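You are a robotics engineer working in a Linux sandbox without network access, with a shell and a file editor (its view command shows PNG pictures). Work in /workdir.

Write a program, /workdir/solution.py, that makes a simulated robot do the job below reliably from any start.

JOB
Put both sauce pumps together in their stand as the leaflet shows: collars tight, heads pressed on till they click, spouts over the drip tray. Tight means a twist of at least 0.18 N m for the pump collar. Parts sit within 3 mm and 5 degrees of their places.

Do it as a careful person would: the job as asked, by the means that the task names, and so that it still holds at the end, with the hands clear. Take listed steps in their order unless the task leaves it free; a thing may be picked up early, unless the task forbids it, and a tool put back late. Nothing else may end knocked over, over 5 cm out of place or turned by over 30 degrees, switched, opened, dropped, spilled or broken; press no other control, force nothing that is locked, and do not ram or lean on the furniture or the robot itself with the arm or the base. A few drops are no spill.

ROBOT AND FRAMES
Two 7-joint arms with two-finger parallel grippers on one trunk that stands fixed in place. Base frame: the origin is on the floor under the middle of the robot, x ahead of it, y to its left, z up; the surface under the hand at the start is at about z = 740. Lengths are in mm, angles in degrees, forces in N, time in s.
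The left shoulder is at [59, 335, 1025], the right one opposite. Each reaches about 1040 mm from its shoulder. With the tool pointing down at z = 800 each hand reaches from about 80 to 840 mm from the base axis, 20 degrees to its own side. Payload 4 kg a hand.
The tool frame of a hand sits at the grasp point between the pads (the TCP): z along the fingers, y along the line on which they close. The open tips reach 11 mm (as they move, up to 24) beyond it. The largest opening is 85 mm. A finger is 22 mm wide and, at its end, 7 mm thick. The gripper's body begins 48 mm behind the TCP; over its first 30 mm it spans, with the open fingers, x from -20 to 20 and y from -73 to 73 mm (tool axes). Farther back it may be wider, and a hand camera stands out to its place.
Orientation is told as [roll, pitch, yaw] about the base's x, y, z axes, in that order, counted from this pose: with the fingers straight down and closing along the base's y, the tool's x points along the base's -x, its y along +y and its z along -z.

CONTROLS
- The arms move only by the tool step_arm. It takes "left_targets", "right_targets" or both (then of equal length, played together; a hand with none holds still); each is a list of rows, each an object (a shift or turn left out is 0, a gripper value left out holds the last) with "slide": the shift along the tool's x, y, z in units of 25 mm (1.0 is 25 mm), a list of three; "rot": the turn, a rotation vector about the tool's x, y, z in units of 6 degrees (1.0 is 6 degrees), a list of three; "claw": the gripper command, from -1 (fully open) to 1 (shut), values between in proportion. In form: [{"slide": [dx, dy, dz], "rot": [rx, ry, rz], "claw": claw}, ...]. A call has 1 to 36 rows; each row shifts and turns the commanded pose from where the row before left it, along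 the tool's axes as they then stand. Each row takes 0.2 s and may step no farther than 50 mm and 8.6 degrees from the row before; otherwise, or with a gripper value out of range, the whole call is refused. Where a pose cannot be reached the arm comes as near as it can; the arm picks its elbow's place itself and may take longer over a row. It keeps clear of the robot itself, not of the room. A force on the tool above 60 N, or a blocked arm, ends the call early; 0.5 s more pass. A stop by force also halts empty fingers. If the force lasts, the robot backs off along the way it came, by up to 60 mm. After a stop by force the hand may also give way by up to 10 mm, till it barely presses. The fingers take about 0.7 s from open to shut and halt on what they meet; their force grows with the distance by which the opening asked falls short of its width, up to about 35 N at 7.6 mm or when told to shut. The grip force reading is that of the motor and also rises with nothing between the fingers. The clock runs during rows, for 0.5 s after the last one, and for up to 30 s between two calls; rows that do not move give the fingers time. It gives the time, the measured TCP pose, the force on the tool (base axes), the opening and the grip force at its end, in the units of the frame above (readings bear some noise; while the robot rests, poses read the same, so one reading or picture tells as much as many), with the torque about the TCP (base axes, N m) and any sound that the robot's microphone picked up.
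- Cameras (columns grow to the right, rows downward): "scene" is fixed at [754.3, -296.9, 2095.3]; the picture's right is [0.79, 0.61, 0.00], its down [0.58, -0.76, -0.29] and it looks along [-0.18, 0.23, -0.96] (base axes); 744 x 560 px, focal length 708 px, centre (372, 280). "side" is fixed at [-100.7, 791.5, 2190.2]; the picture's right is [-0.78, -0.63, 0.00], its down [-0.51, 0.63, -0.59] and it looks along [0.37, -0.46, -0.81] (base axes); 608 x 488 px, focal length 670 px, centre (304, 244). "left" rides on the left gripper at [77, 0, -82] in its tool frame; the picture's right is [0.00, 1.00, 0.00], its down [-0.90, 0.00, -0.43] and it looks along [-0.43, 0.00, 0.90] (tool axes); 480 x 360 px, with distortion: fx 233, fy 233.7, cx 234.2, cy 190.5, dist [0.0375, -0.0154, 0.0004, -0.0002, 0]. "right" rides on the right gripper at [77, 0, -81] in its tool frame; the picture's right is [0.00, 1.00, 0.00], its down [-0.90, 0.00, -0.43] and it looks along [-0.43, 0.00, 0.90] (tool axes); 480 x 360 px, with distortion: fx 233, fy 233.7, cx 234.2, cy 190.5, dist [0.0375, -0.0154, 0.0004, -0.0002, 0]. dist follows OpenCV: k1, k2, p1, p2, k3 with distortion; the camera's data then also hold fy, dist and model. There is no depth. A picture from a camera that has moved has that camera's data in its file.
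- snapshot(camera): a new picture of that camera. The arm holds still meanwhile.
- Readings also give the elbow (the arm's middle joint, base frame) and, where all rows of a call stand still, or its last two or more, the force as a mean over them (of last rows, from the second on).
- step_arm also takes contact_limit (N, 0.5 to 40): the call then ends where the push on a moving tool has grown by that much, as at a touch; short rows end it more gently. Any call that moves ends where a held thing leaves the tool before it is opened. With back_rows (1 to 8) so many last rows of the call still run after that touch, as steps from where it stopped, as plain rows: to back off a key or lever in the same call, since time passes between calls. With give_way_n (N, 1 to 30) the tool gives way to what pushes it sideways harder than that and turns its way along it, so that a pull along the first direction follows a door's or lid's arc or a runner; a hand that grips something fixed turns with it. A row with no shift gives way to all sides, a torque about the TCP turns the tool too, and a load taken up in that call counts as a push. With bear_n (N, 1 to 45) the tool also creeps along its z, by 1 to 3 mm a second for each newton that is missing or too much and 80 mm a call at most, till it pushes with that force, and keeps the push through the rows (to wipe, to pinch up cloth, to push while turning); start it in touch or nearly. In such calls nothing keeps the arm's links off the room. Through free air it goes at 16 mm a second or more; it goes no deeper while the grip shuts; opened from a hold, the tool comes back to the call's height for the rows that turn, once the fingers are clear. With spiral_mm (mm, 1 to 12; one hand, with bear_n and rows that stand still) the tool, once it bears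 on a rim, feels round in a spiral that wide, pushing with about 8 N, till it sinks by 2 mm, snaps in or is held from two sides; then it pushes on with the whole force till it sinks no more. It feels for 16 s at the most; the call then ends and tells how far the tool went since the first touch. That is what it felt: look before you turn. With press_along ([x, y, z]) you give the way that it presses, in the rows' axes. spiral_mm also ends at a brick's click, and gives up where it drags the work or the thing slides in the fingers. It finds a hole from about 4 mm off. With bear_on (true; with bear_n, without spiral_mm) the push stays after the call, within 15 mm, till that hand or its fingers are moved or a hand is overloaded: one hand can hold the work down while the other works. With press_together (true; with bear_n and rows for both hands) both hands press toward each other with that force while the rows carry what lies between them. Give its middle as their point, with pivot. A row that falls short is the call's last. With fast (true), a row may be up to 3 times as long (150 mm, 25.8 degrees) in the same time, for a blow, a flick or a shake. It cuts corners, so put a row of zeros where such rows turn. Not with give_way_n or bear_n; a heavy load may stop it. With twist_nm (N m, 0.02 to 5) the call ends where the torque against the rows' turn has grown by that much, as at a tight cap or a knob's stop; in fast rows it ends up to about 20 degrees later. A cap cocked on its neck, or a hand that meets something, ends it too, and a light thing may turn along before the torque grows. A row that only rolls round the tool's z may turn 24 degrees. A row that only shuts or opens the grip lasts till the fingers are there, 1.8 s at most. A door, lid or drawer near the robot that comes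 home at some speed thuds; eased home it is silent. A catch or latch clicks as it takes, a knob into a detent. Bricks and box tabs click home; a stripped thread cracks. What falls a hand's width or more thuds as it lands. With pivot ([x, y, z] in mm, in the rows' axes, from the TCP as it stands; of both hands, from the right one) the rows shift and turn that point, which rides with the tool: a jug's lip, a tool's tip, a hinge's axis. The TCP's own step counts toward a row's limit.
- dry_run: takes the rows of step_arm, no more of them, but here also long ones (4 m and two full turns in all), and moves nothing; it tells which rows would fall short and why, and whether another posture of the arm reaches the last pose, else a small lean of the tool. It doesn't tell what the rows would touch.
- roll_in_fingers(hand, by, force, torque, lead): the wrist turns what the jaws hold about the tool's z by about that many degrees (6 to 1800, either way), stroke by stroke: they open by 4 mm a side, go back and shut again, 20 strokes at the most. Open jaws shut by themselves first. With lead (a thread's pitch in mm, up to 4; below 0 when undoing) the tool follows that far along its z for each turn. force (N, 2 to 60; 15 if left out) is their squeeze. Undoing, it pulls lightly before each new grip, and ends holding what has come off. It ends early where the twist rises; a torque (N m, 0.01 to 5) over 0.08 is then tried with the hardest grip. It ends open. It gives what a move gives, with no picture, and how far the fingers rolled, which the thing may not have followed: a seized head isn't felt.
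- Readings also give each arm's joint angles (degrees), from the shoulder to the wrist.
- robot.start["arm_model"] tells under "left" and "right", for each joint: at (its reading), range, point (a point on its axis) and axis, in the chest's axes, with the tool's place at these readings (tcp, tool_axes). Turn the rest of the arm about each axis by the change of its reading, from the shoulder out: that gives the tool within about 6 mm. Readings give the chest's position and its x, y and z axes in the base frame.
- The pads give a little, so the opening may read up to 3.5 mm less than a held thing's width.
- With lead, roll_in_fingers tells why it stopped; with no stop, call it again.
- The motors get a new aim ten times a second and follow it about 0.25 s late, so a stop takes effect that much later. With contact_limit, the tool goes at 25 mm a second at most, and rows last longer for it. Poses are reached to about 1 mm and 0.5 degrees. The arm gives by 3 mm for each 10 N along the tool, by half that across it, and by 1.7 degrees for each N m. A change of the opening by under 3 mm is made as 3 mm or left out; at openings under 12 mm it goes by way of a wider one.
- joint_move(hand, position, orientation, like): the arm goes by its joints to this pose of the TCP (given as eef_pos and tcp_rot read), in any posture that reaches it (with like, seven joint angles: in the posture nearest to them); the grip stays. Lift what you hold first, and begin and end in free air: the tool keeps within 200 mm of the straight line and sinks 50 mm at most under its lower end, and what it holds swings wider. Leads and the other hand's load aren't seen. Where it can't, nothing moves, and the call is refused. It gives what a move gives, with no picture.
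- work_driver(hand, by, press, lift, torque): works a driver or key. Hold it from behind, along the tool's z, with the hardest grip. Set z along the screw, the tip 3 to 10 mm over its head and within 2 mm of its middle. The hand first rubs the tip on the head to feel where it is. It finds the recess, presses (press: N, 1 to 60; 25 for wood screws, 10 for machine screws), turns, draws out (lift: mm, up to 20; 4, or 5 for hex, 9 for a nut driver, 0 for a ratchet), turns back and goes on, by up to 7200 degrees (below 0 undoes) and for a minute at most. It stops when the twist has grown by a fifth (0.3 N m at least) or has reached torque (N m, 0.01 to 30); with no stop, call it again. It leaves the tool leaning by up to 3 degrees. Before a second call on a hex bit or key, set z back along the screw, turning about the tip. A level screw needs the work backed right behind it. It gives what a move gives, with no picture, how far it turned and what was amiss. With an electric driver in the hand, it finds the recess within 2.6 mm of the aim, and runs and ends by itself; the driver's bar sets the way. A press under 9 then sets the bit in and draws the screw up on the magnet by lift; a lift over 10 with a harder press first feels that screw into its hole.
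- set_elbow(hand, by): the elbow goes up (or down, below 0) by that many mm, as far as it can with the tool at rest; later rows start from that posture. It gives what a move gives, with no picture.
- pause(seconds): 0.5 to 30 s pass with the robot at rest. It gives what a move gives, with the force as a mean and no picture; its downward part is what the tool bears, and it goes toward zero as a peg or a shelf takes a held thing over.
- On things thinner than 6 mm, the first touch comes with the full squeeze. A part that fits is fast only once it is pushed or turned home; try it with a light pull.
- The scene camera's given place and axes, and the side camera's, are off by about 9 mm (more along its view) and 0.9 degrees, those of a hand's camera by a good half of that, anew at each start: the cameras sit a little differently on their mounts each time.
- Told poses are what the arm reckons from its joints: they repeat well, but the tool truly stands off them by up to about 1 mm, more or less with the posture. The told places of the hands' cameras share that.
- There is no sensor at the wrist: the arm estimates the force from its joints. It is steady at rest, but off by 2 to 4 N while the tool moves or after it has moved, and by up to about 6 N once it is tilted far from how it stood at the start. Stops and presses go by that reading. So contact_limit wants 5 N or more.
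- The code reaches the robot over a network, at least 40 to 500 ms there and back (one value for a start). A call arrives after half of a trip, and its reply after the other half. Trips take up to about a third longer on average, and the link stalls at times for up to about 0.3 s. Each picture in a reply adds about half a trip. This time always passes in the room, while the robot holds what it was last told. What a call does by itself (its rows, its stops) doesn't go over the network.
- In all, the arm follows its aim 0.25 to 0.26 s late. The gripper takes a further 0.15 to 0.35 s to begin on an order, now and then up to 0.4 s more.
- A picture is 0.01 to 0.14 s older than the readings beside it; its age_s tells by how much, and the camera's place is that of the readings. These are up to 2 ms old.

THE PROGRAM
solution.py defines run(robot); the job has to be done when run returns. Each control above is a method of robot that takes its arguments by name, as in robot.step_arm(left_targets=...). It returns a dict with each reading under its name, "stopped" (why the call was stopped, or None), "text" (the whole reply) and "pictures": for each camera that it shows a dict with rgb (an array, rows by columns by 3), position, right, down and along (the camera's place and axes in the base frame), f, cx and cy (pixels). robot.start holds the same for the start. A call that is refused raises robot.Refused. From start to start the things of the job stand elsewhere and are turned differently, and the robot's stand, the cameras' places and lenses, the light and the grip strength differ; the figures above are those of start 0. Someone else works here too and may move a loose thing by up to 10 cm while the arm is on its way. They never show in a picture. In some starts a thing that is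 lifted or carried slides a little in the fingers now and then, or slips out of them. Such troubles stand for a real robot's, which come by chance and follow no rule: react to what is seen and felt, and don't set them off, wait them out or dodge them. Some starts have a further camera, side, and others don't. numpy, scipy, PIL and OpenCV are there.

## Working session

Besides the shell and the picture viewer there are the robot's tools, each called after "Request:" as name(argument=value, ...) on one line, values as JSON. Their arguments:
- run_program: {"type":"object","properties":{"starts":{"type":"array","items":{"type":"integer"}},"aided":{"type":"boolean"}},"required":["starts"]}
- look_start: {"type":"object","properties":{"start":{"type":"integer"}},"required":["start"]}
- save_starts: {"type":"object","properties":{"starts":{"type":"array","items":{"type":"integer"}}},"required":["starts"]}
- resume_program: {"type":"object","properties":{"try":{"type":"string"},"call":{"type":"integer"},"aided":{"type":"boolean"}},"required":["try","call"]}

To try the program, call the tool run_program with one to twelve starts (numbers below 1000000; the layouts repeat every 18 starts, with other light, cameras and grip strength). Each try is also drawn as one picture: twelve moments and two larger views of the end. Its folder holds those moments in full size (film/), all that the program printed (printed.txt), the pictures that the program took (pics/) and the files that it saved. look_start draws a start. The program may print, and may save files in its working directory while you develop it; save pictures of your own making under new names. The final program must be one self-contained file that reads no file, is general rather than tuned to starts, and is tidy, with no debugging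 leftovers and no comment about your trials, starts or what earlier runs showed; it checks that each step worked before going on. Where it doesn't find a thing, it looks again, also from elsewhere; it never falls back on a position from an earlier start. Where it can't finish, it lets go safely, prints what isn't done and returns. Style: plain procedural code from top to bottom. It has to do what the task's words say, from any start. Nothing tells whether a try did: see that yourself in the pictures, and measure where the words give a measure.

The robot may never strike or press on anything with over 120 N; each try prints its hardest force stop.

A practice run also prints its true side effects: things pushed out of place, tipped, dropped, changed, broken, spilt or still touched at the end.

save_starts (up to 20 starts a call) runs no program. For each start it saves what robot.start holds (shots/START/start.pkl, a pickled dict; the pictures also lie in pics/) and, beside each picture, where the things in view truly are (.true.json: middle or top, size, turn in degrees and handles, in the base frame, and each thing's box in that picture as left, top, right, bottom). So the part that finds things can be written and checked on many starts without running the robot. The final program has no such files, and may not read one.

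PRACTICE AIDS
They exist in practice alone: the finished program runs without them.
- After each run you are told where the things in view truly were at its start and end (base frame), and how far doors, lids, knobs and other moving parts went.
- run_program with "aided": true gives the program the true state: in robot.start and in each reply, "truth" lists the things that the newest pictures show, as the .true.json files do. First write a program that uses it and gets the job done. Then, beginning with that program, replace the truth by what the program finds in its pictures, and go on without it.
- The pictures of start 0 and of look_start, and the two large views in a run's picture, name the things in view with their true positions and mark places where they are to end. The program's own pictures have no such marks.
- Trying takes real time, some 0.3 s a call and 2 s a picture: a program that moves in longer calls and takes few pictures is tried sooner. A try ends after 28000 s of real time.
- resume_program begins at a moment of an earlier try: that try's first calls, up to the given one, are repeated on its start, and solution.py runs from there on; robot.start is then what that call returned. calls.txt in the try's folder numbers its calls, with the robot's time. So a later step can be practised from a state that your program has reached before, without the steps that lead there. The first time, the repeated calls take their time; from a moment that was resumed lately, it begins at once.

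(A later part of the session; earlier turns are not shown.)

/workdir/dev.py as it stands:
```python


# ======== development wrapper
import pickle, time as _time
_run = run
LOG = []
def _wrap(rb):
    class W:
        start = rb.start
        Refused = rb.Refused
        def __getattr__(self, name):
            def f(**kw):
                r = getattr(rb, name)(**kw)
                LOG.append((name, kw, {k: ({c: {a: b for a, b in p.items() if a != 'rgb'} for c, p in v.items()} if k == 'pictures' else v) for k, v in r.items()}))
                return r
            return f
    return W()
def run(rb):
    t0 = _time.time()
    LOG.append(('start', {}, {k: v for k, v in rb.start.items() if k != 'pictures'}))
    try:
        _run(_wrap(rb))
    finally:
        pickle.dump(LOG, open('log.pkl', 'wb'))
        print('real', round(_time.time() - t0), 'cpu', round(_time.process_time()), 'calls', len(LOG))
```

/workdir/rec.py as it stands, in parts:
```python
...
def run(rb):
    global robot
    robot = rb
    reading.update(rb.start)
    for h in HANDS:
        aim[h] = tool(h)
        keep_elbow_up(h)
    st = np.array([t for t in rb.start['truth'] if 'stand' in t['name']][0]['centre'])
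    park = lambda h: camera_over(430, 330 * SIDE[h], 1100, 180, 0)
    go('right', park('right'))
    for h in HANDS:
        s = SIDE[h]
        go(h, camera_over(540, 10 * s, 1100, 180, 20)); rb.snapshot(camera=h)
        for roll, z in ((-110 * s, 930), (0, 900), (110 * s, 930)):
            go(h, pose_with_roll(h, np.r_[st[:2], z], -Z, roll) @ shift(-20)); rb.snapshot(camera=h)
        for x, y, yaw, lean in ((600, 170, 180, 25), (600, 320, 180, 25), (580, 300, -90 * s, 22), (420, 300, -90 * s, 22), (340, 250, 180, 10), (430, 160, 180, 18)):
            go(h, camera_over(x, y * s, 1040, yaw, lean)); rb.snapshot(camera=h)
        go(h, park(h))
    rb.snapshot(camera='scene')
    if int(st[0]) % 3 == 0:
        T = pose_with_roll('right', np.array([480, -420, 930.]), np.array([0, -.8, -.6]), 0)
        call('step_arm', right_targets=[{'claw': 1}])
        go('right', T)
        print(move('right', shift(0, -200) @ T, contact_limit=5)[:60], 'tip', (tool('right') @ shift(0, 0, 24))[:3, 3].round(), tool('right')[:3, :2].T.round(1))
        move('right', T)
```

Request:
run_program(starts=[36,37,38,39,40,41,42,43,44], aided=true)

```text
start 36: the program ran to its end; ended at 107 s after 52 calls; force stops 0; side effects: none; picture: runs/012_start36/film.png
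truly, at the start (base frame, mm): pump stand middle [618.0, 5.0, 762.0], turned -14.0 degrees; strawberry jar middle [723.0, 271.0, 787.0], turned -119.0 degrees; jar lid middle [650.0, 187.0, 762.0], turned -94.0 degrees; pump barrel middle [587.0, 297.0, 796.0], turned 16.0 degrees; valve ball middle [582.0, 152.0, 757.0], turned -77.0 degrees; pump plunger middle [530.0, 249.0, 801.0], turned 32.0 degrees; chocolate jar middle [684.0, -311.0, 789.0], turned -172.0 degrees; jar lid middle [670.0, -189.0, 762.0], turned -29.0 degrees; pump barrel middle [498.0, -366.0, 786.0], turned 42.0 degrees; valve ball middle [606.0, -275.0, 757.0], turned 2.0 degrees; pump plunger middle [532.0, -299.0, 801.0], turned 90.0 degrees; drip tray middle [374.0, -245.0, 759.0], turned -113.0 degrees; pump collar middle [475.0, 186.0, 763.0], turned -94.0 degrees; pump head middle [406.0, 311.0, 760.0], turned -121.0 degrees; pump collar middle [477.0, -178.0, 763.0], turned -89.0 degrees; pump head middle [478.0, -274.0, 763.0], turned 1.0 degrees
truly, at the end (base frame, mm): pump stand middle [618.0, 5.0, 762.0], turned -14.0 degrees; strawberry jar middle [723.0, 271.0, 787.0], turned -119.0 degrees; jar lid middle [650.0, 187.0, 762.0], turned -94.0 degrees; pump barrel middle [587.0, 297.0, 796.0], turned 16.0 degrees; valve ball middle [582.0, 152.0, 757.0], turned -77.0 degrees; pump plunger middle [530.0, 249.0, 801.0], turned 32.0 degrees; chocolate jar middle [684.0, -311.0, 789.0], turned -172.0 degrees; jar lid middle [670.0, -189.0, 762.0], turned -29.0 degrees; pump barrel middle [498.0, -366.0, 786.0], turned 42.0 degrees; valve ball middle [606.0, -275.0, 757.0], turned 2.0 degrees; pump plunger middle [532.0, -299.0, 801.0], turned 90.0 degrees; drip tray middle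 [374.0, -245.0, 759.0], turned -113.0 degrees; pump collar middle [475.0, 186.0, 763.0], turned -94.0 degrees; pump head middle [406.0, 311.0, 760.0], turned -121.0 degrees; pump collar middle [477.0, -178.0, 763.0], turned -89.0 degrees; pump head middle [478.0, -274.0, 763.0], turned 1.0 degrees
stopped in row 2 (right hand): the force on the tool changed tip [ 480. -484.  915.] [[ 0.6  0.5 -0.6]
 [ 0.8 -0.4  0.5]]
real 38 cpu 1 calls 53

start 37: the program ran to its end; ended at 113 s after 51 calls; force stops 0; side effects: none; picture: runs/012_start37/film.png
truly, at the start (base frame, mm): pump stand middle [482.0, -4.0, 762.0], turned -21.0 degrees; strawberry jar middle [595.0, 313.0, 789.0], turned 51.0 degrees; jar lid middle [476.0, 385.0, 754.0], turned -77.0 degrees; pump barrel middle [655.0, 156.0, 753.0], turned -111.0 degrees; valve ball middle [318.0, 193.0, 757.0], turned -103.0 degrees; pump plunger middle [507.0, 301.0, 801.0], turned -19.0 degrees; chocolate jar middle [619.0, -333.0, 787.0], turned 82.0 degrees; jar lid middle [523.0, -239.0, 762.0], turned -4.0 degrees; pump barrel middle [589.0, -216.0, 796.0], turned 156.0 degrees; valve ball middle [375.0, -308.0, 757.0], turned -54.0 degrees; pump plunger middle [435.0, -241.0, 801.0], turned 28.0 degrees; drip tray middle [300.0, -291.0, 759.0], turned -75.0 degrees; pump collar middle [458.0, 147.0, 763.0], turned -169.0 degrees; pump head middle [315.0, 290.0, 763.0], turned 136.0 degrees; pump collar middle [380.0, -180.0, 763.0], turned -90.0 degrees; pump head middle [440.0, -391.0, 753.0], turned 65.0 degrees
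truly, at the end (base frame, mm): pump stand middle [482.0, -4.0, 762.0], turned -21.0 degrees; strawberry jar middle [595.0, 313.0, 789.0], turned 51.0 degrees; jar lid middle [476.0, 385.0, 754.0], turned -77.0 degrees; pump barrel middle [655.0, 156.0, 753.0], turned -111.0 degrees; valve ball middle [318.0, 193.0, 757.0], turned -103.0 degrees; pump plunger middle [507.0, 301.0, 801.0], turned -19.0 degrees; chocolate jar middle [619.0, -333.0, 787.0], turned 82.0 degrees; jar lid middle [523.0, -239.0, 762.0], turned -4.0 degrees; pump barrel middle [589.0, -216.0, 796.0], turned 156.0 degrees; valve ball middle [375.0, -308.0, 757.0], turned -54.0 degrees; pump plunger middle [435.0, -241.0, 801.0], turned 28.0 degrees; drip tray middle [300.0, -291.0, 759.0], turned -75.0 degrees; pump collar middle [458.0, 147.0, 763.0], turned -169.0 degrees; pump head middle [315.0, 290.0, 763.0], turned 136.0 degrees; pump collar middle [380.0, -180.0, 763.0], turned -90.0 degrees; pump head middle [440.0, -391.0, 753.0], turned 65.0 degrees
real 39 cpu 1 calls 52

start 38: the program ran to its end; ended at 97 s after 52 calls; force stops 0; side effects: none; picture: runs/012_start38/film.png
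truly, at the start (base frame, mm): pump stand middle [454.0, 11.0, 762.0], turned -100.0 degrees; strawberry jar middle [694.0, 266.0, 789.0], turned 65.0 degrees; jar lid middle [682.0, 174.0, 762.0], turned 107.0 degrees; pump barrel middle [487.0, 221.0, 796.0], turned 14.0 degrees; valve ball middle [466.0, 159.0, 757.0], turned 87.0 degrees; pump plunger middle [499.0, 278.0, 801.0], turned -139.0 degrees; chocolate jar middle [654.0, -320.0, 789.0], turned -139.0 degrees; jar lid middle [632.0, -191.0, 762.0], turned -180.0 degrees; pump barrel middle [529.0, -158.0, 796.0], turned -89.0 degrees; valve ball middle [539.0, -270.0, 757.0], turned 168.0 degrees; pump plunger middle [513.0, -387.0, 791.0], turned 54.0 degrees; drip tray middle [372.0, -305.0, 759.0], turned -69.0 degrees; pump collar middle [637.0, 390.0, 753.0], turned -60.0 degrees; pump head middle [392.0, 280.0, 760.0], turned -127.0 degrees; pump collar middle [480.0, -180.0, 763.0], turned -90.0 degrees; pump head middle [474.0, -275.0, 763.0], turned 175.0 degrees
truly, at the end (base frame, mm): pump stand middle [454.0, 11.0, 762.0], turned -100.0 degrees; strawberry jar middle [694.0, 266.0, 789.0], turned 65.0 degrees; jar lid middle [682.0, 174.0, 762.0], turned 107.0 degrees; pump barrel middle [487.0, 221.0, 796.0], turned 14.0 degrees; valve ball middle [466.0, 159.0, 757.0], turned 87.0 degrees; pump plunger middle [499.0, 278.0, 801.0], turned -139.0 degrees; chocolate jar middle [654.0, -320.0, 789.0], turned -139.0 degrees; jar lid middle [632.0, -191.0, 762.0], turned -180.0 degrees; pump barrel middle [529.0, -158.0, 796.0], turned -89.0 degrees; valve ball middle [539.0, -270.0, 757.0], turned 168.0 degrees; pump plunger middle [513.0, -387.0, 791.0], turned 54.0 degrees; drip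 tray middle [372.0, -305.0, 759.0], turned -69.0 degrees; pump collar middle [637.0, 390.0, 753.0], turned -60.0 degrees; pump head middle [392.0, 280.0, 760.0], turned -127.0 degrees; pump collar middle [480.0, -180.0, 763.0], turned -90.0 degrees; pump head middle [474.0, -275.0, 763.0], turned 175.0 degrees
real 36 cpu 1 calls 53

start 39: the program ran to its end; ended at 100 s after 51 calls; force stops 0; side effects: none; picture: runs/012_start39/film.png
truly, at the start (base frame, mm): pump stand middle [473.0, 5.0, 762.0], turned 157.0 degrees; strawberry jar middle [589.0, 292.0, 789.0], turned -124.0 degrees; jar lid middle [602.0, 198.0, 762.0], turned -91.0 degrees; pump barrel middle [503.0, 315.0, 796.0], turned -91.0 degrees; valve ball middle [525.0, 154.0, 757.0], turned 88.0 degrees; pump plunger middle [502.0, 250.0, 801.0], turned -91.0 degrees; chocolate jar middle [625.0, -366.0, 786.0], turned 159.0 degrees; jar lid middle [571.0, -185.0, 762.0], turned -98.0 degrees; pump barrel middle [438.0, -374.0, 786.0], turned 21.0 degrees; valve ball middle [529.0, -401.0, 747.0], turned -139.0 degrees; pump plunger middle [583.0, -259.0, 801.0], turned 154.0 degrees; drip tray middle [357.0, -350.0, 759.0], turned 94.0 degrees; pump collar middle [389.0, 187.0, 763.0], turned -165.0 degrees; pump head middle [407.0, 276.0, 763.0], turned -73.0 degrees; pump collar middle [429.0, -178.0, 763.0], turned -89.0 degrees; pump head middle [430.0, -274.0, 763.0], turned 1.0 degrees
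truly, at the end (base frame, mm): pump stand middle [473.0, 5.0, 762.0], turned 157.0 degrees; strawberry jar middle [589.0, 292.0, 789.0], turned -124.0 degrees; jar lid middle [602.0, 198.0, 762.0], turned -91.0 degrees; pump barrel middle [503.0, 315.0, 796.0], turned -91.0 degrees; valve ball middle [525.0, 154.0, 757.0], turned 88.0 degrees; pump plunger middle [502.0, 250.0, 801.0], turned -91.0 degrees; chocolate jar middle [625.0, -366.0, 786.0], turned 159.0 degrees; jar lid middle [571.0, -185.0, 762.0], turned -98.0 degrees; pump barrel middle [438.0, -374.0, 786.0], turned 21.0 degrees; valve ball middle [529.0, -401.0, 747.0], turned -139.0 degrees; pump plunger middle [583.0, -259.0, 801.0], turned 154.0 degrees; drip tray middle [357.0, -350.0, 759.0], turned 94.0 degrees; pump collar middle [389.0, 187.0, 763.0], turned -165.0 degrees; pump head middle [407.0, 276.0, 763.0], turned -73.0 degrees; pump collar middle [429.0, -178.0, 763.0], turned -89.0 degrees; pump head middle [430.0, -274.0, 763.0], turned 1.0 degrees
real 36 cpu 1 calls 52

start 40: the program ran to its end; ended at 127 s after 54 calls; force stops 0; side effects: none; picture: runs/012_start40/film.png
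truly, at the start (base frame, mm): pump stand middle [375.0, 2.0, 762.0], turned 164.0 degrees; strawberry jar middle [546.0, 329.0, 789.0], turned -54.0 degrees; jar lid middle [416.0, 402.0, 752.0], turned -124.0 degrees; pump barrel middle [408.0, 212.0, 796.0], turned -152.0 degrees; valve ball middle [519.0, 165.0, 757.0], turned -161.0 degrees; pump plunger middle [352.0, 219.0, 801.0], turned 161.0 degrees; chocolate jar middle [513.0, -385.0, 784.0], turned -180.0 degrees; jar lid middle [555.0, -195.0, 762.0], turned -90.0 degrees; pump barrel middle [431.0, -367.0, 786.0], turned -76.0 degrees; valve ball middle [421.0, -309.0, 757.0], turned 31.0 degrees; pump plunger middle [499.0, -254.0, 801.0], turned 169.0 degrees; drip tray middle [328.0, -220.0, 759.0], turned 20.0 degrees; pump collar middle [592.0, 189.0, 763.0], turned -90.0 degrees; pump head middle [279.0, 201.0, 760.0], turned -31.0 degrees; pump collar middle [367.0, -329.0, 763.0], turned -99.0 degrees; pump head middle [586.0, -420.0, 753.0], turned -2.0 degrees
truly, at the end (base frame, mm): pump stand middle [375.0, 2.0, 762.0], turned 164.0 degrees; strawberry jar middle [546.0, 329.0, 789.0], turned -54.0 degrees; jar lid middle [416.0, 402.0, 752.0], turned -124.0 degrees; pump barrel middle [408.0, 212.0, 796.0], turned -152.0 degrees; valve ball middle [519.0, 165.0, 757.0], turned -161.0 degrees; pump plunger middle [352.0, 219.0, 801.0], turned 161.0 degrees; chocolate jar middle [513.0, -385.0, 784.0], turned -180.0 degrees; jar lid middle [555.0, -195.0, 762.0], turned -90.0 degrees; pump barrel middle [431.0, -367.0, 786.0], turned -76.0 degrees; pump plunger middle [499.0, -254.0, 801.0], turned 169.0 degrees; drip tray middle [328.0, -220.0, 759.0], turned 20.0 degrees; pump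 collar middle [592.0, 189.0, 763.0], turned -90.0 degrees; pump head middle [279.0, 201.0, 760.0], turned -31.0 degrees; pump collar middle [367.0, -329.0, 763.0], turned -99.0 degrees; pump head middle [586.0, -420.0, 753.0], turned -2.0 degrees; pump parts board middle [440.0, -245.0, 759.0], turned -90.0 degrees
stopped in row 2 (right hand): the force on the tool changed tip [ 480. -484.  916.] [[ 0.6  0.5 -0.6]
 [ 0.8 -0.4  0.5]]
real 43 cpu 1 calls 55

start 41: the program ran to its end; ended at 101 s after 51 calls; force stops 0; side effects: none; picture: runs/012_start41/film.png
truly, at the start (base frame, mm): pump stand middle [485.0, -7.0, 762.0], turned -15.0 degrees; strawberry jar middle [535.0, 247.0, 789.0], turned 109.0 degrees; jar lid middle [595.0, 395.0, 754.0], turned 174.0 degrees; pump barrel middle [389.0, 243.0, 796.0], turned 27.0 degrees; valve ball middle [511.0, 401.0, 747.0], turned 54.0 degrees; pump plunger middle [315.0, 249.0, 801.0], turned -44.0 degrees; chocolate jar middle [588.0, -335.0, 789.0], turned -22.0 degrees; jar lid middle [576.0, -206.0, 762.0], turned -49.0 degrees; pump barrel middle [490.0, -286.0, 796.0], turned -114.0 degrees; valve ball middle [409.0, -349.0, 757.0], turned 177.0 degrees; pump plunger middle [506.0, -399.0, 791.0], turned 153.0 degrees; drip tray middle [288.0, -304.0, 759.0], turned 128.0 degrees; pump collar middle [528.0, 138.0, 761.0], turned -14.0 degrees; pump head middle [379.0, 346.0, 760.0], turned 160.0 degrees; pump collar middle [380.0, -180.0, 763.0], turned -90.0 degrees; pump head middle [380.0, -276.0, 763.0], turned 0.0 degrees
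truly, at the end (base frame, mm): pump stand middle [485.0, -7.0, 762.0], turned -15.0 degrees; strawberry jar middle [535.0, 247.0, 789.0], turned 109.0 degrees; jar lid middle [595.0, 395.0, 754.0], turned 174.0 degrees; pump barrel middle [389.0, 243.0, 796.0], turned 27.0 degrees; valve ball middle [511.0, 401.0, 747.0], turned 54.0 degrees; pump plunger middle [315.0, 249.0, 801.0], turned -44.0 degrees; chocolate jar middle [588.0, -335.0, 789.0], turned -22.0 degrees; jar lid middle [576.0, -206.0, 762.0], turned -49.0 degrees; pump barrel middle [490.0, -286.0, 796.0], turned -114.0 degrees; valve ball middle [409.0, -349.0, 757.0], turned 177.0 degrees; pump plunger middle [506.0, -399.0, 791.0], turned 153.0 degrees; drip tray middle [288.0, -304.0, 759.0], turned 128.0 degrees; pump collar middle [528.0, 138.0, 761.0], turned -14.0 degrees; pump head middle [379.0, 346.0, 760.0], turned 160.0 degrees; pump collar middle [380.0, -180.0, 763.0], turned -90.0 degrees; pump head middle [380.0, -276.0, 763.0], turned 0.0 degrees
real 36 cpu 1 calls 52

start 42: the program ran to its end; ended at 96 s after 52 calls; force stops 0; side effects: none; picture: runs/012_start42/film.png
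truly, at the start (base frame, mm): pump stand middle [511.0, -12.0, 762.0], turned -95.0 degrees; strawberry jar middle [540.0, 271.0, 789.0], turned -167.0 degrees; jar lid middle [556.0, 160.0, 762.0], turned -150.0 degrees; pump barrel middle [297.0, 215.0, 796.0], turned -27.0 degrees; valve ball middle [443.0, 352.0, 747.0], turned 96.0 degrees; pump plunger middle [347.0, 315.0, 801.0], turned 98.0 degrees; chocolate jar middle [556.0, -289.0, 789.0], turned -93.0 degrees; jar lid middle [468.0, -397.0, 752.0], turned -76.0 degrees; pump barrel middle [486.0, -322.0, 796.0], turned -177.0 degrees; valve ball middle [511.0, -215.0, 757.0], turned 8.0 degrees; pump plunger middle [489.0, -262.0, 801.0], turned 15.0 degrees; drip tray middle [313.0, -217.0, 759.0], turned 71.0 degrees; pump collar middle [348.0, 129.0, 760.0], turned 100.0 degrees; pump head middle [401.0, 273.0, 763.0], turned -14.0 degrees; pump collar middle [407.0, -257.0, 763.0], turned -162.0 degrees; pump head middle [604.0, -413.0, 753.0], turned 21.0 degrees
truly, at the end (base frame, mm): pump stand middle [511.0, -12.0, 762.0], turned -95.0 degrees; strawberry jar middle [540.0, 271.0, 789.0], turned -167.0 degrees; jar lid middle [556.0, 160.0, 762.0], turned -150.0 degrees; pump barrel middle [297.0, 215.0, 796.0], turned -27.0 degrees; valve ball middle [443.0, 352.0, 747.0], turned 96.0 degrees; pump plunger middle [347.0, 315.0, 801.0], turned 98.0 degrees; chocolate jar middle [556.0, -289.0, 789.0], turned -93.0 degrees; jar lid middle [468.0, -397.0, 752.0], turned -76.0 degrees; pump barrel middle [486.0, -322.0, 796.0], turned -177.0 degrees; valve ball middle [511.0, -215.0, 757.0], turned 8.0 degrees; pump plunger middle [489.0, -262.0, 801.0], turned 15.0 degrees; drip tray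 middle [313.0, -217.0, 759.0], turned 71.0 degrees; pump collar middle [348.0, 129.0, 760.0], turned 100.0 degrees; pump head middle [401.0, 273.0, 763.0], turned -14.0 degrees; pump collar middle [407.0, -257.0, 763.0], turned -162.0 degrees; pump head middle [604.0, -413.0, 753.0], turned 21.0 degrees
real 35 cpu 1 calls 53

start 43: the program ran to its end; ended at 119 s after 56 calls; force stops 0; side effects: none; picture: runs/012_start43/film.png
truly, at the start (base frame, mm): pump stand middle [462.0, -23.0, 762.0], turned -93.0 degrees; strawberry jar middle [574.0, 311.0, 789.0], turned -96.0 degrees; jar lid middle [569.0, 146.0, 762.0], turned 70.0 degrees; pump barrel middle [470.0, 276.0, 796.0], turned 163.0 degrees; valve ball middle [433.0, 387.0, 747.0], turned -127.0 degrees; pump plunger middle [288.0, 284.0, 801.0], turned 144.0 degrees; chocolate jar middle [555.0, -300.0, 789.0], turned -90.0 degrees; jar lid middle [568.0, -206.0, 762.0], turned 116.0 degrees; pump barrel middle [458.0, -283.0, 796.0], turned 160.0 degrees; valve ball middle [588.0, -361.0, 747.0], turned 73.0 degrees; pump plunger middle [428.0, -364.0, 791.0], turned -172.0 degrees; drip tray middle [286.0, -277.0, 759.0], turned -111.0 degrees; pump collar middle [413.0, 134.0, 760.0], turned 21.0 degrees; pump head middle [356.0, 271.0, 763.0], turned -1.0 degrees; pump collar middle [380.0, -180.0, 763.0], turned -90.0 degrees; pump head middle [380.0, -276.0, 763.0], turned 0.0 degrees
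truly, at the end (base frame, mm): pump stand middle [462.0, -23.0, 762.0], turned -93.0 degrees; strawberry jar middle [574.0, 311.0, 789.0], turned -96.0 degrees; jar lid middle [569.0, 146.0, 762.0], turned 70.0 degrees; pump barrel middle [470.0, 276.0, 796.0], turned 163.0 degrees; valve ball middle [433.0, 387.0, 747.0], turned -127.0 degrees; pump plunger middle [288.0, 284.0, 801.0], turned 144.0 degrees; chocolate jar middle [555.0, -300.0, 789.0], turned -90.0 degrees; jar lid middle [568.0, -206.0, 762.0], turned 116.0 degrees; pump barrel middle [458.0, -283.0, 796.0], turned 160.0 degrees; pump plunger middle [428.0, -364.0, 791.0], turned -172.0 degrees; drip tray middle [286.0, -277.0, 759.0], turned -111.0 degrees; pump collar middle [413.0, 134.0, 760.0], turned 21.0 degrees; pump head middle [356.0, 271.0, 763.0], turned -1.0 degrees; pump collar middle [380.0, -180.0, 763.0], turned -90.0 degrees; pump head middle [380.0, -276.0, 763.0], turned 0.0 degrees; pump parts board middle [440.0, -245.0, 759.0], turned -90.0 degrees
stopped in row 2 (right hand): the force on the tool changed tip [ 480. -484.  916.] [[ 0.6  0.5 -0.6]
 [ 0.8 -0.4  0.5]]
real 41 cpu 1 calls 57

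start 44: the program ran to its end; ended at 95 s after 50 calls; force stops 0; side effects: none; picture: runs/012_start44/film.png
truly, at the start (base frame, mm): pump stand middle [472.0, -53.0, 762.0], turned -143.0 degrees; strawberry jar middle [555.0, 250.0, 789.0], turned -90.0 degrees; jar lid middle [555.0, 145.0, 762.0], turned -90.0 degrees; pump barrel middle [311.0, 178.0, 796.0], turned -7.0 degrees; valve ball middle [451.0, 338.0, 747.0], turned -82.0 degrees; pump plunger middle [481.0, 240.0, 801.0], turned -156.0 degrees; chocolate jar middle [592.0, -343.0, 789.0], turned 37.0 degrees; jar lid middle [555.0, -245.0, 762.0], turned -90.0 degrees; pump barrel middle [461.0, -416.0, 786.0], turned -24.0 degrees; valve ball middle [401.0, -291.0, 757.0], turned 179.0 degrees; pump plunger middle [421.0, -361.0, 801.0], turned 72.0 degrees; drip tray middle [301.0, -348.0, 759.0], turned 26.0 degrees; pump collar middle [417.0, 113.0, 763.0], turned 141.0 degrees; pump head middle [394.0, 227.0, 763.0], turned -61.0 degrees; pump collar middle [380.0, -230.0, 763.0], turned -90.0 degrees; pump head middle [577.0, -441.0, 753.0], turned 118.0 degrees
truly, at the end (base frame, mm): pump stand middle [472.0, -53.0, 762.0], turned -143.0 degrees; strawberry jar middle [555.0, 250.0, 789.0], turned -90.0 degrees; jar lid middle [555.0, 145.0, 762.0], turned -90.0 degrees; pump barrel middle [311.0, 178.0, 796.0], turned -7.0 degrees; valve ball middle [451.0, 338.0, 747.0], turned -82.0 degrees; pump plunger middle [481.0, 240.0, 801.0], turned -156.0 degrees; chocolate jar middle [592.0, -343.0, 789.0], turned 37.0 degrees; jar lid middle [555.0, -245.0, 762.0], turned -90.0 degrees; pump barrel middle [461.0, -416.0, 786.0], turned -24.0 degrees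; valve ball middle [401.0, -291.0, 757.0], turned 179.0 degrees; pump plunger middle [421.0, -361.0, 801.0], turned 72.0 degrees; drip tray middle [301.0, -348.0, 759.0], turned 26.0 degrees; pump collar middle [417.0, 113.0, 763.0], turned 141.0 degrees; pump head middle [394.0, 227.0, 763.0], turned -61.0 degrees; pump collar middle [380.0, -230.0, 763.0], turned -90.0 degrees; pump head middle [577.0, -441.0, 753.0], turned 118.0 degrees
real 36 cpu 1 calls 51
```

```bash
cd /workdir; ls -la --time-style=full-iso runs/012_start*/printed.txt | awk '{print $7,$9}'; cat runs/012_start36/moves.txt runs/012_start40/moves.txt | cut -c1-150; sed -i 's/if int(st\[0\]) % 3 == 0:/if st[1] < -30:/' rec.py; cat src/a_base.py src/b_arm.py rec.py dev.py > solution.py
```

```text
05:10:27.304784165 runs/012_start36/printed.txt
05:10:41.198423310 runs/012_start37/printed.txt
05:10:39.006459223 runs/012_start38/printed.txt
05:10:26.310463995 runs/012_start39/printed.txt
05:10:56.514897493 runs/012_start40/printed.txt
05:10:26.584029722 runs/012_start41/printed.txt
05:10:24.662428739 runs/012_start42/printed.txt
05:10:43.142326036 runs/012_start43/printed.txt
05:10:39.040118943 runs/012_start44/printed.txt
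right [ 353. -330. 1018.] err 1.2 0.2 roll 1 -0.0 bend 68 68.1 elb [-1.  0.  0.]  
left [496.  10. 997.] err 0.3 0.2 roll -53 -47.6 bend 54 52.9 elb [-12. -14.   0.]  
left [614. -15. 930.] err 1.2 0.3 roll -112 -103.2 bend 85 85.5 elb [-18. -34.  -3.]  
left [601.  15. 900.] err 0.6 0.2 roll 0 0.5 bend 75 74.0 elb [3. 4. 3.]  
left [633.  18. 930.] err 0.6 0.1 roll 112 104.4 bend 85 85.0 elb [25. 39. -5.]  
left [565. 170. 933.] err 0.7 0.3 roll -40 -24.0 bend 29 27.7 elb [-10. -30.  -1.]  
left [565. 320. 933.] err 0.6 0.2 roll -4 3.2 bend 24 23.4 elb [-1. -9. -0.]  
left [580. 259. 935.] err 1.0 0.2 roll -117 -94.1 bend 75 72.4 elb [ -26. -109.  -27.] [-16. -56.  -6.] 
left [420. 259. 935.] err 1.2 0.2 roll -129 -118.0 bend 65 61.1 elb [-23. -48.  -3.]  
left [278. 250. 946.] err 1.1 0.3 roll -32 -36.3 bend 44 44.6 elb [10. 19. -1.]  
left [382. 160. 938.] err 0.8 0.2 roll -52 -48.8 bend 35 34.7 elb [-2. -6. -1.]  
left [ 353.  330. 1018.] err 1.1 0.2 roll -1 0.2 bend 68 67.7 elb [-2.  2. -0.]  
right [496. -10. 997.] err 1.1 0.2 roll 53 57.5 bend 54 55.0 elb [ 18. -17.   0.]  
right [614.  25. 930.] err 0.6 0.3 roll 112 110.2 bend 86 85.1 elb [-1.  2.  5.]  
right [601.  -5. 900.] err 0.6 0.2 roll 0 7.0 bend 76 76.3 elb [ 26. -37.  -4.]  
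right [634.  -8. 930.] err 0.4 0.3 roll -112 -99.8 bend 86 88.4 elb [ 41. -58. -18.] [ 22. -34.  -3.] 
right [ 565. -170.  933.] err 1.7 0.2 roll 40 23.0 bend 29 27.7 elb [-15.  35.  -1.]  
right [ 565. -320.  933.] err 1.5 0.3 roll 4 -4.6 bend 24 23.9 elb [-1. 15. -0.]  
right [ 580. -259.  935.] err 1.0 0.2 roll 117 93.7 bend 75 72.1 elb [-28. 110. -28.] [-15.  49.  -4.] 
right [ 420. -259.  935.] err 1.0 0.1 roll 129 119.1 bend 65 61.8 elb [-19.  41.  -2.]  
right [ 278. -250.  946.] err 1.0 0.2 roll 32 34.8 bend 44 44.7 elb [  7. -15.  -1.]  
right [ 382. -160.  938.] err 1.7 0.4 roll 52 49.0 bend 35 35.0 elb [-0.  3. -1.]  
right [ 353. -330. 1018.] err 0.9 0.2 roll 1 0.3 bend 68 67.9 elb [-2. -1. -0.]  
right [ 480. -420.  930.] err 0.8 0.1 roll 0 -8.3 bend 73 64.9 elb [-17.  53.  -5.]  
right [ 353. -330. 1018.] err 0.6 0.2 roll 1 0.3 bend 68 67.8 elb [0. 0. 0.]  
left [496.  10. 997.] err 0.5 0.4 roll -53 -46.7 bend 54 53.0 elb [-13. -15.   1.]  
left [366. -16. 930.] err 0.3 0.2 roll -112 -102.6 bend 60 60.3 elb [-29. -28.  -1.]  
left [361.  17. 900.] err 1.1 0.4 roll 0 -4.3 bend 53 51.9 elb [18. 15.  0.]  
left [393.  10. 930.] err 0.4 0.2 roll 112 94.5 bend 60 62.0 elb [ 69.  61. -14.] [41. 39. -4.] 
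left [565. 170. 933.] err 1.3 0.2 roll -40 -18.2 bend 29 27.7 elb [-17. -44.  -3.]  
left [565. 320. 933.] err 1.2 0.2 roll -4 9.3 bend 24 23.6 elb [ -1. -21.   0.]  
left [580. 259. 935.] err 0.5 0.1 roll -117 -90.3 bend 75 72.7 elb [ -30. -128.  -38.] [-17. -56.  -6.] 
left [420. 259. 935.] err 0.5 0.0 roll -129 -117.9 bend 65 61.6 elb [-21. -47.  -3.]  
left [278. 250. 946.] err 1.5 0.4 roll -32 -35.8 bend 44 44.9 elb [ 9. 18. -2.]  
left [382. 160. 938.] err 0.9 0.4 roll -52 -48.2 bend 35 34.8 elb [-1. -5.  0.]  
left [ 353.  330. 1018.] err 0.5 0.1 roll -1 0.4 bend 68 68.0 elb [-1.  1.  0.]  
right [496. -10. 997.] err 1.0 0.1 roll 53 49.1 bend 54 52.9 elb [-7.  9.  0.]  
right [366.  20. 930.] err 0.5 0.2 roll 112 104.6 bend 60 60.0 elb [-22.  21.  -0.]  
right [361. -13. 900.] err 1.1 0.1 roll 0 6.3 bend 53 52.7 elb [ 26. -22.  -1.]  
right [393.  -6. 930.] err 0.4 0.1 roll -112 -92.3 bend 60 63.3 elb [ 79. -67. -19.] [ 37. -34.  -3.] 
right [ 565. -170.  933.] err 0.3 0.2 roll 40 16.6 bend 29 27.5 elb [-20.  51.  -4.]  
right [ 565. -320.  933.] err 0.5 0.1 roll 4 -10.3 bend 24 24.1 elb [ 0. 27. -1.]  
right [ 580. -259.  935.] err 1.0 0.4 roll 117 87.8 bend 75 73.3 elb [-31. 135. -43.] [-17.  53.  -5.] 
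right [ 420. -259.  935.] err 1.3 0.4 roll 129 118.8 bend 65 61.7 elb [-21.  47.  -4.]  
right [ 278. -250.  946.] err 1.4 0.5 roll 32 35.6 bend 44 44.5 elb [ 10. -17.  -1.]  
right [ 382. -160.  938.] err 1.0 0.3 roll 52 49.6 bend 35 34.7 elb [-1.  5. -1.]  
right [ 353. -330. 1018.] err 0.5 0.3 roll 1 -0.2 bend 68 67.9 elb [-1. -1. -0.]  
right [ 480. -420.  930.] err 0.7 0.3 roll 0 -9.6 bend 73 63.8 elb [-20.  61.  -7.]  
```

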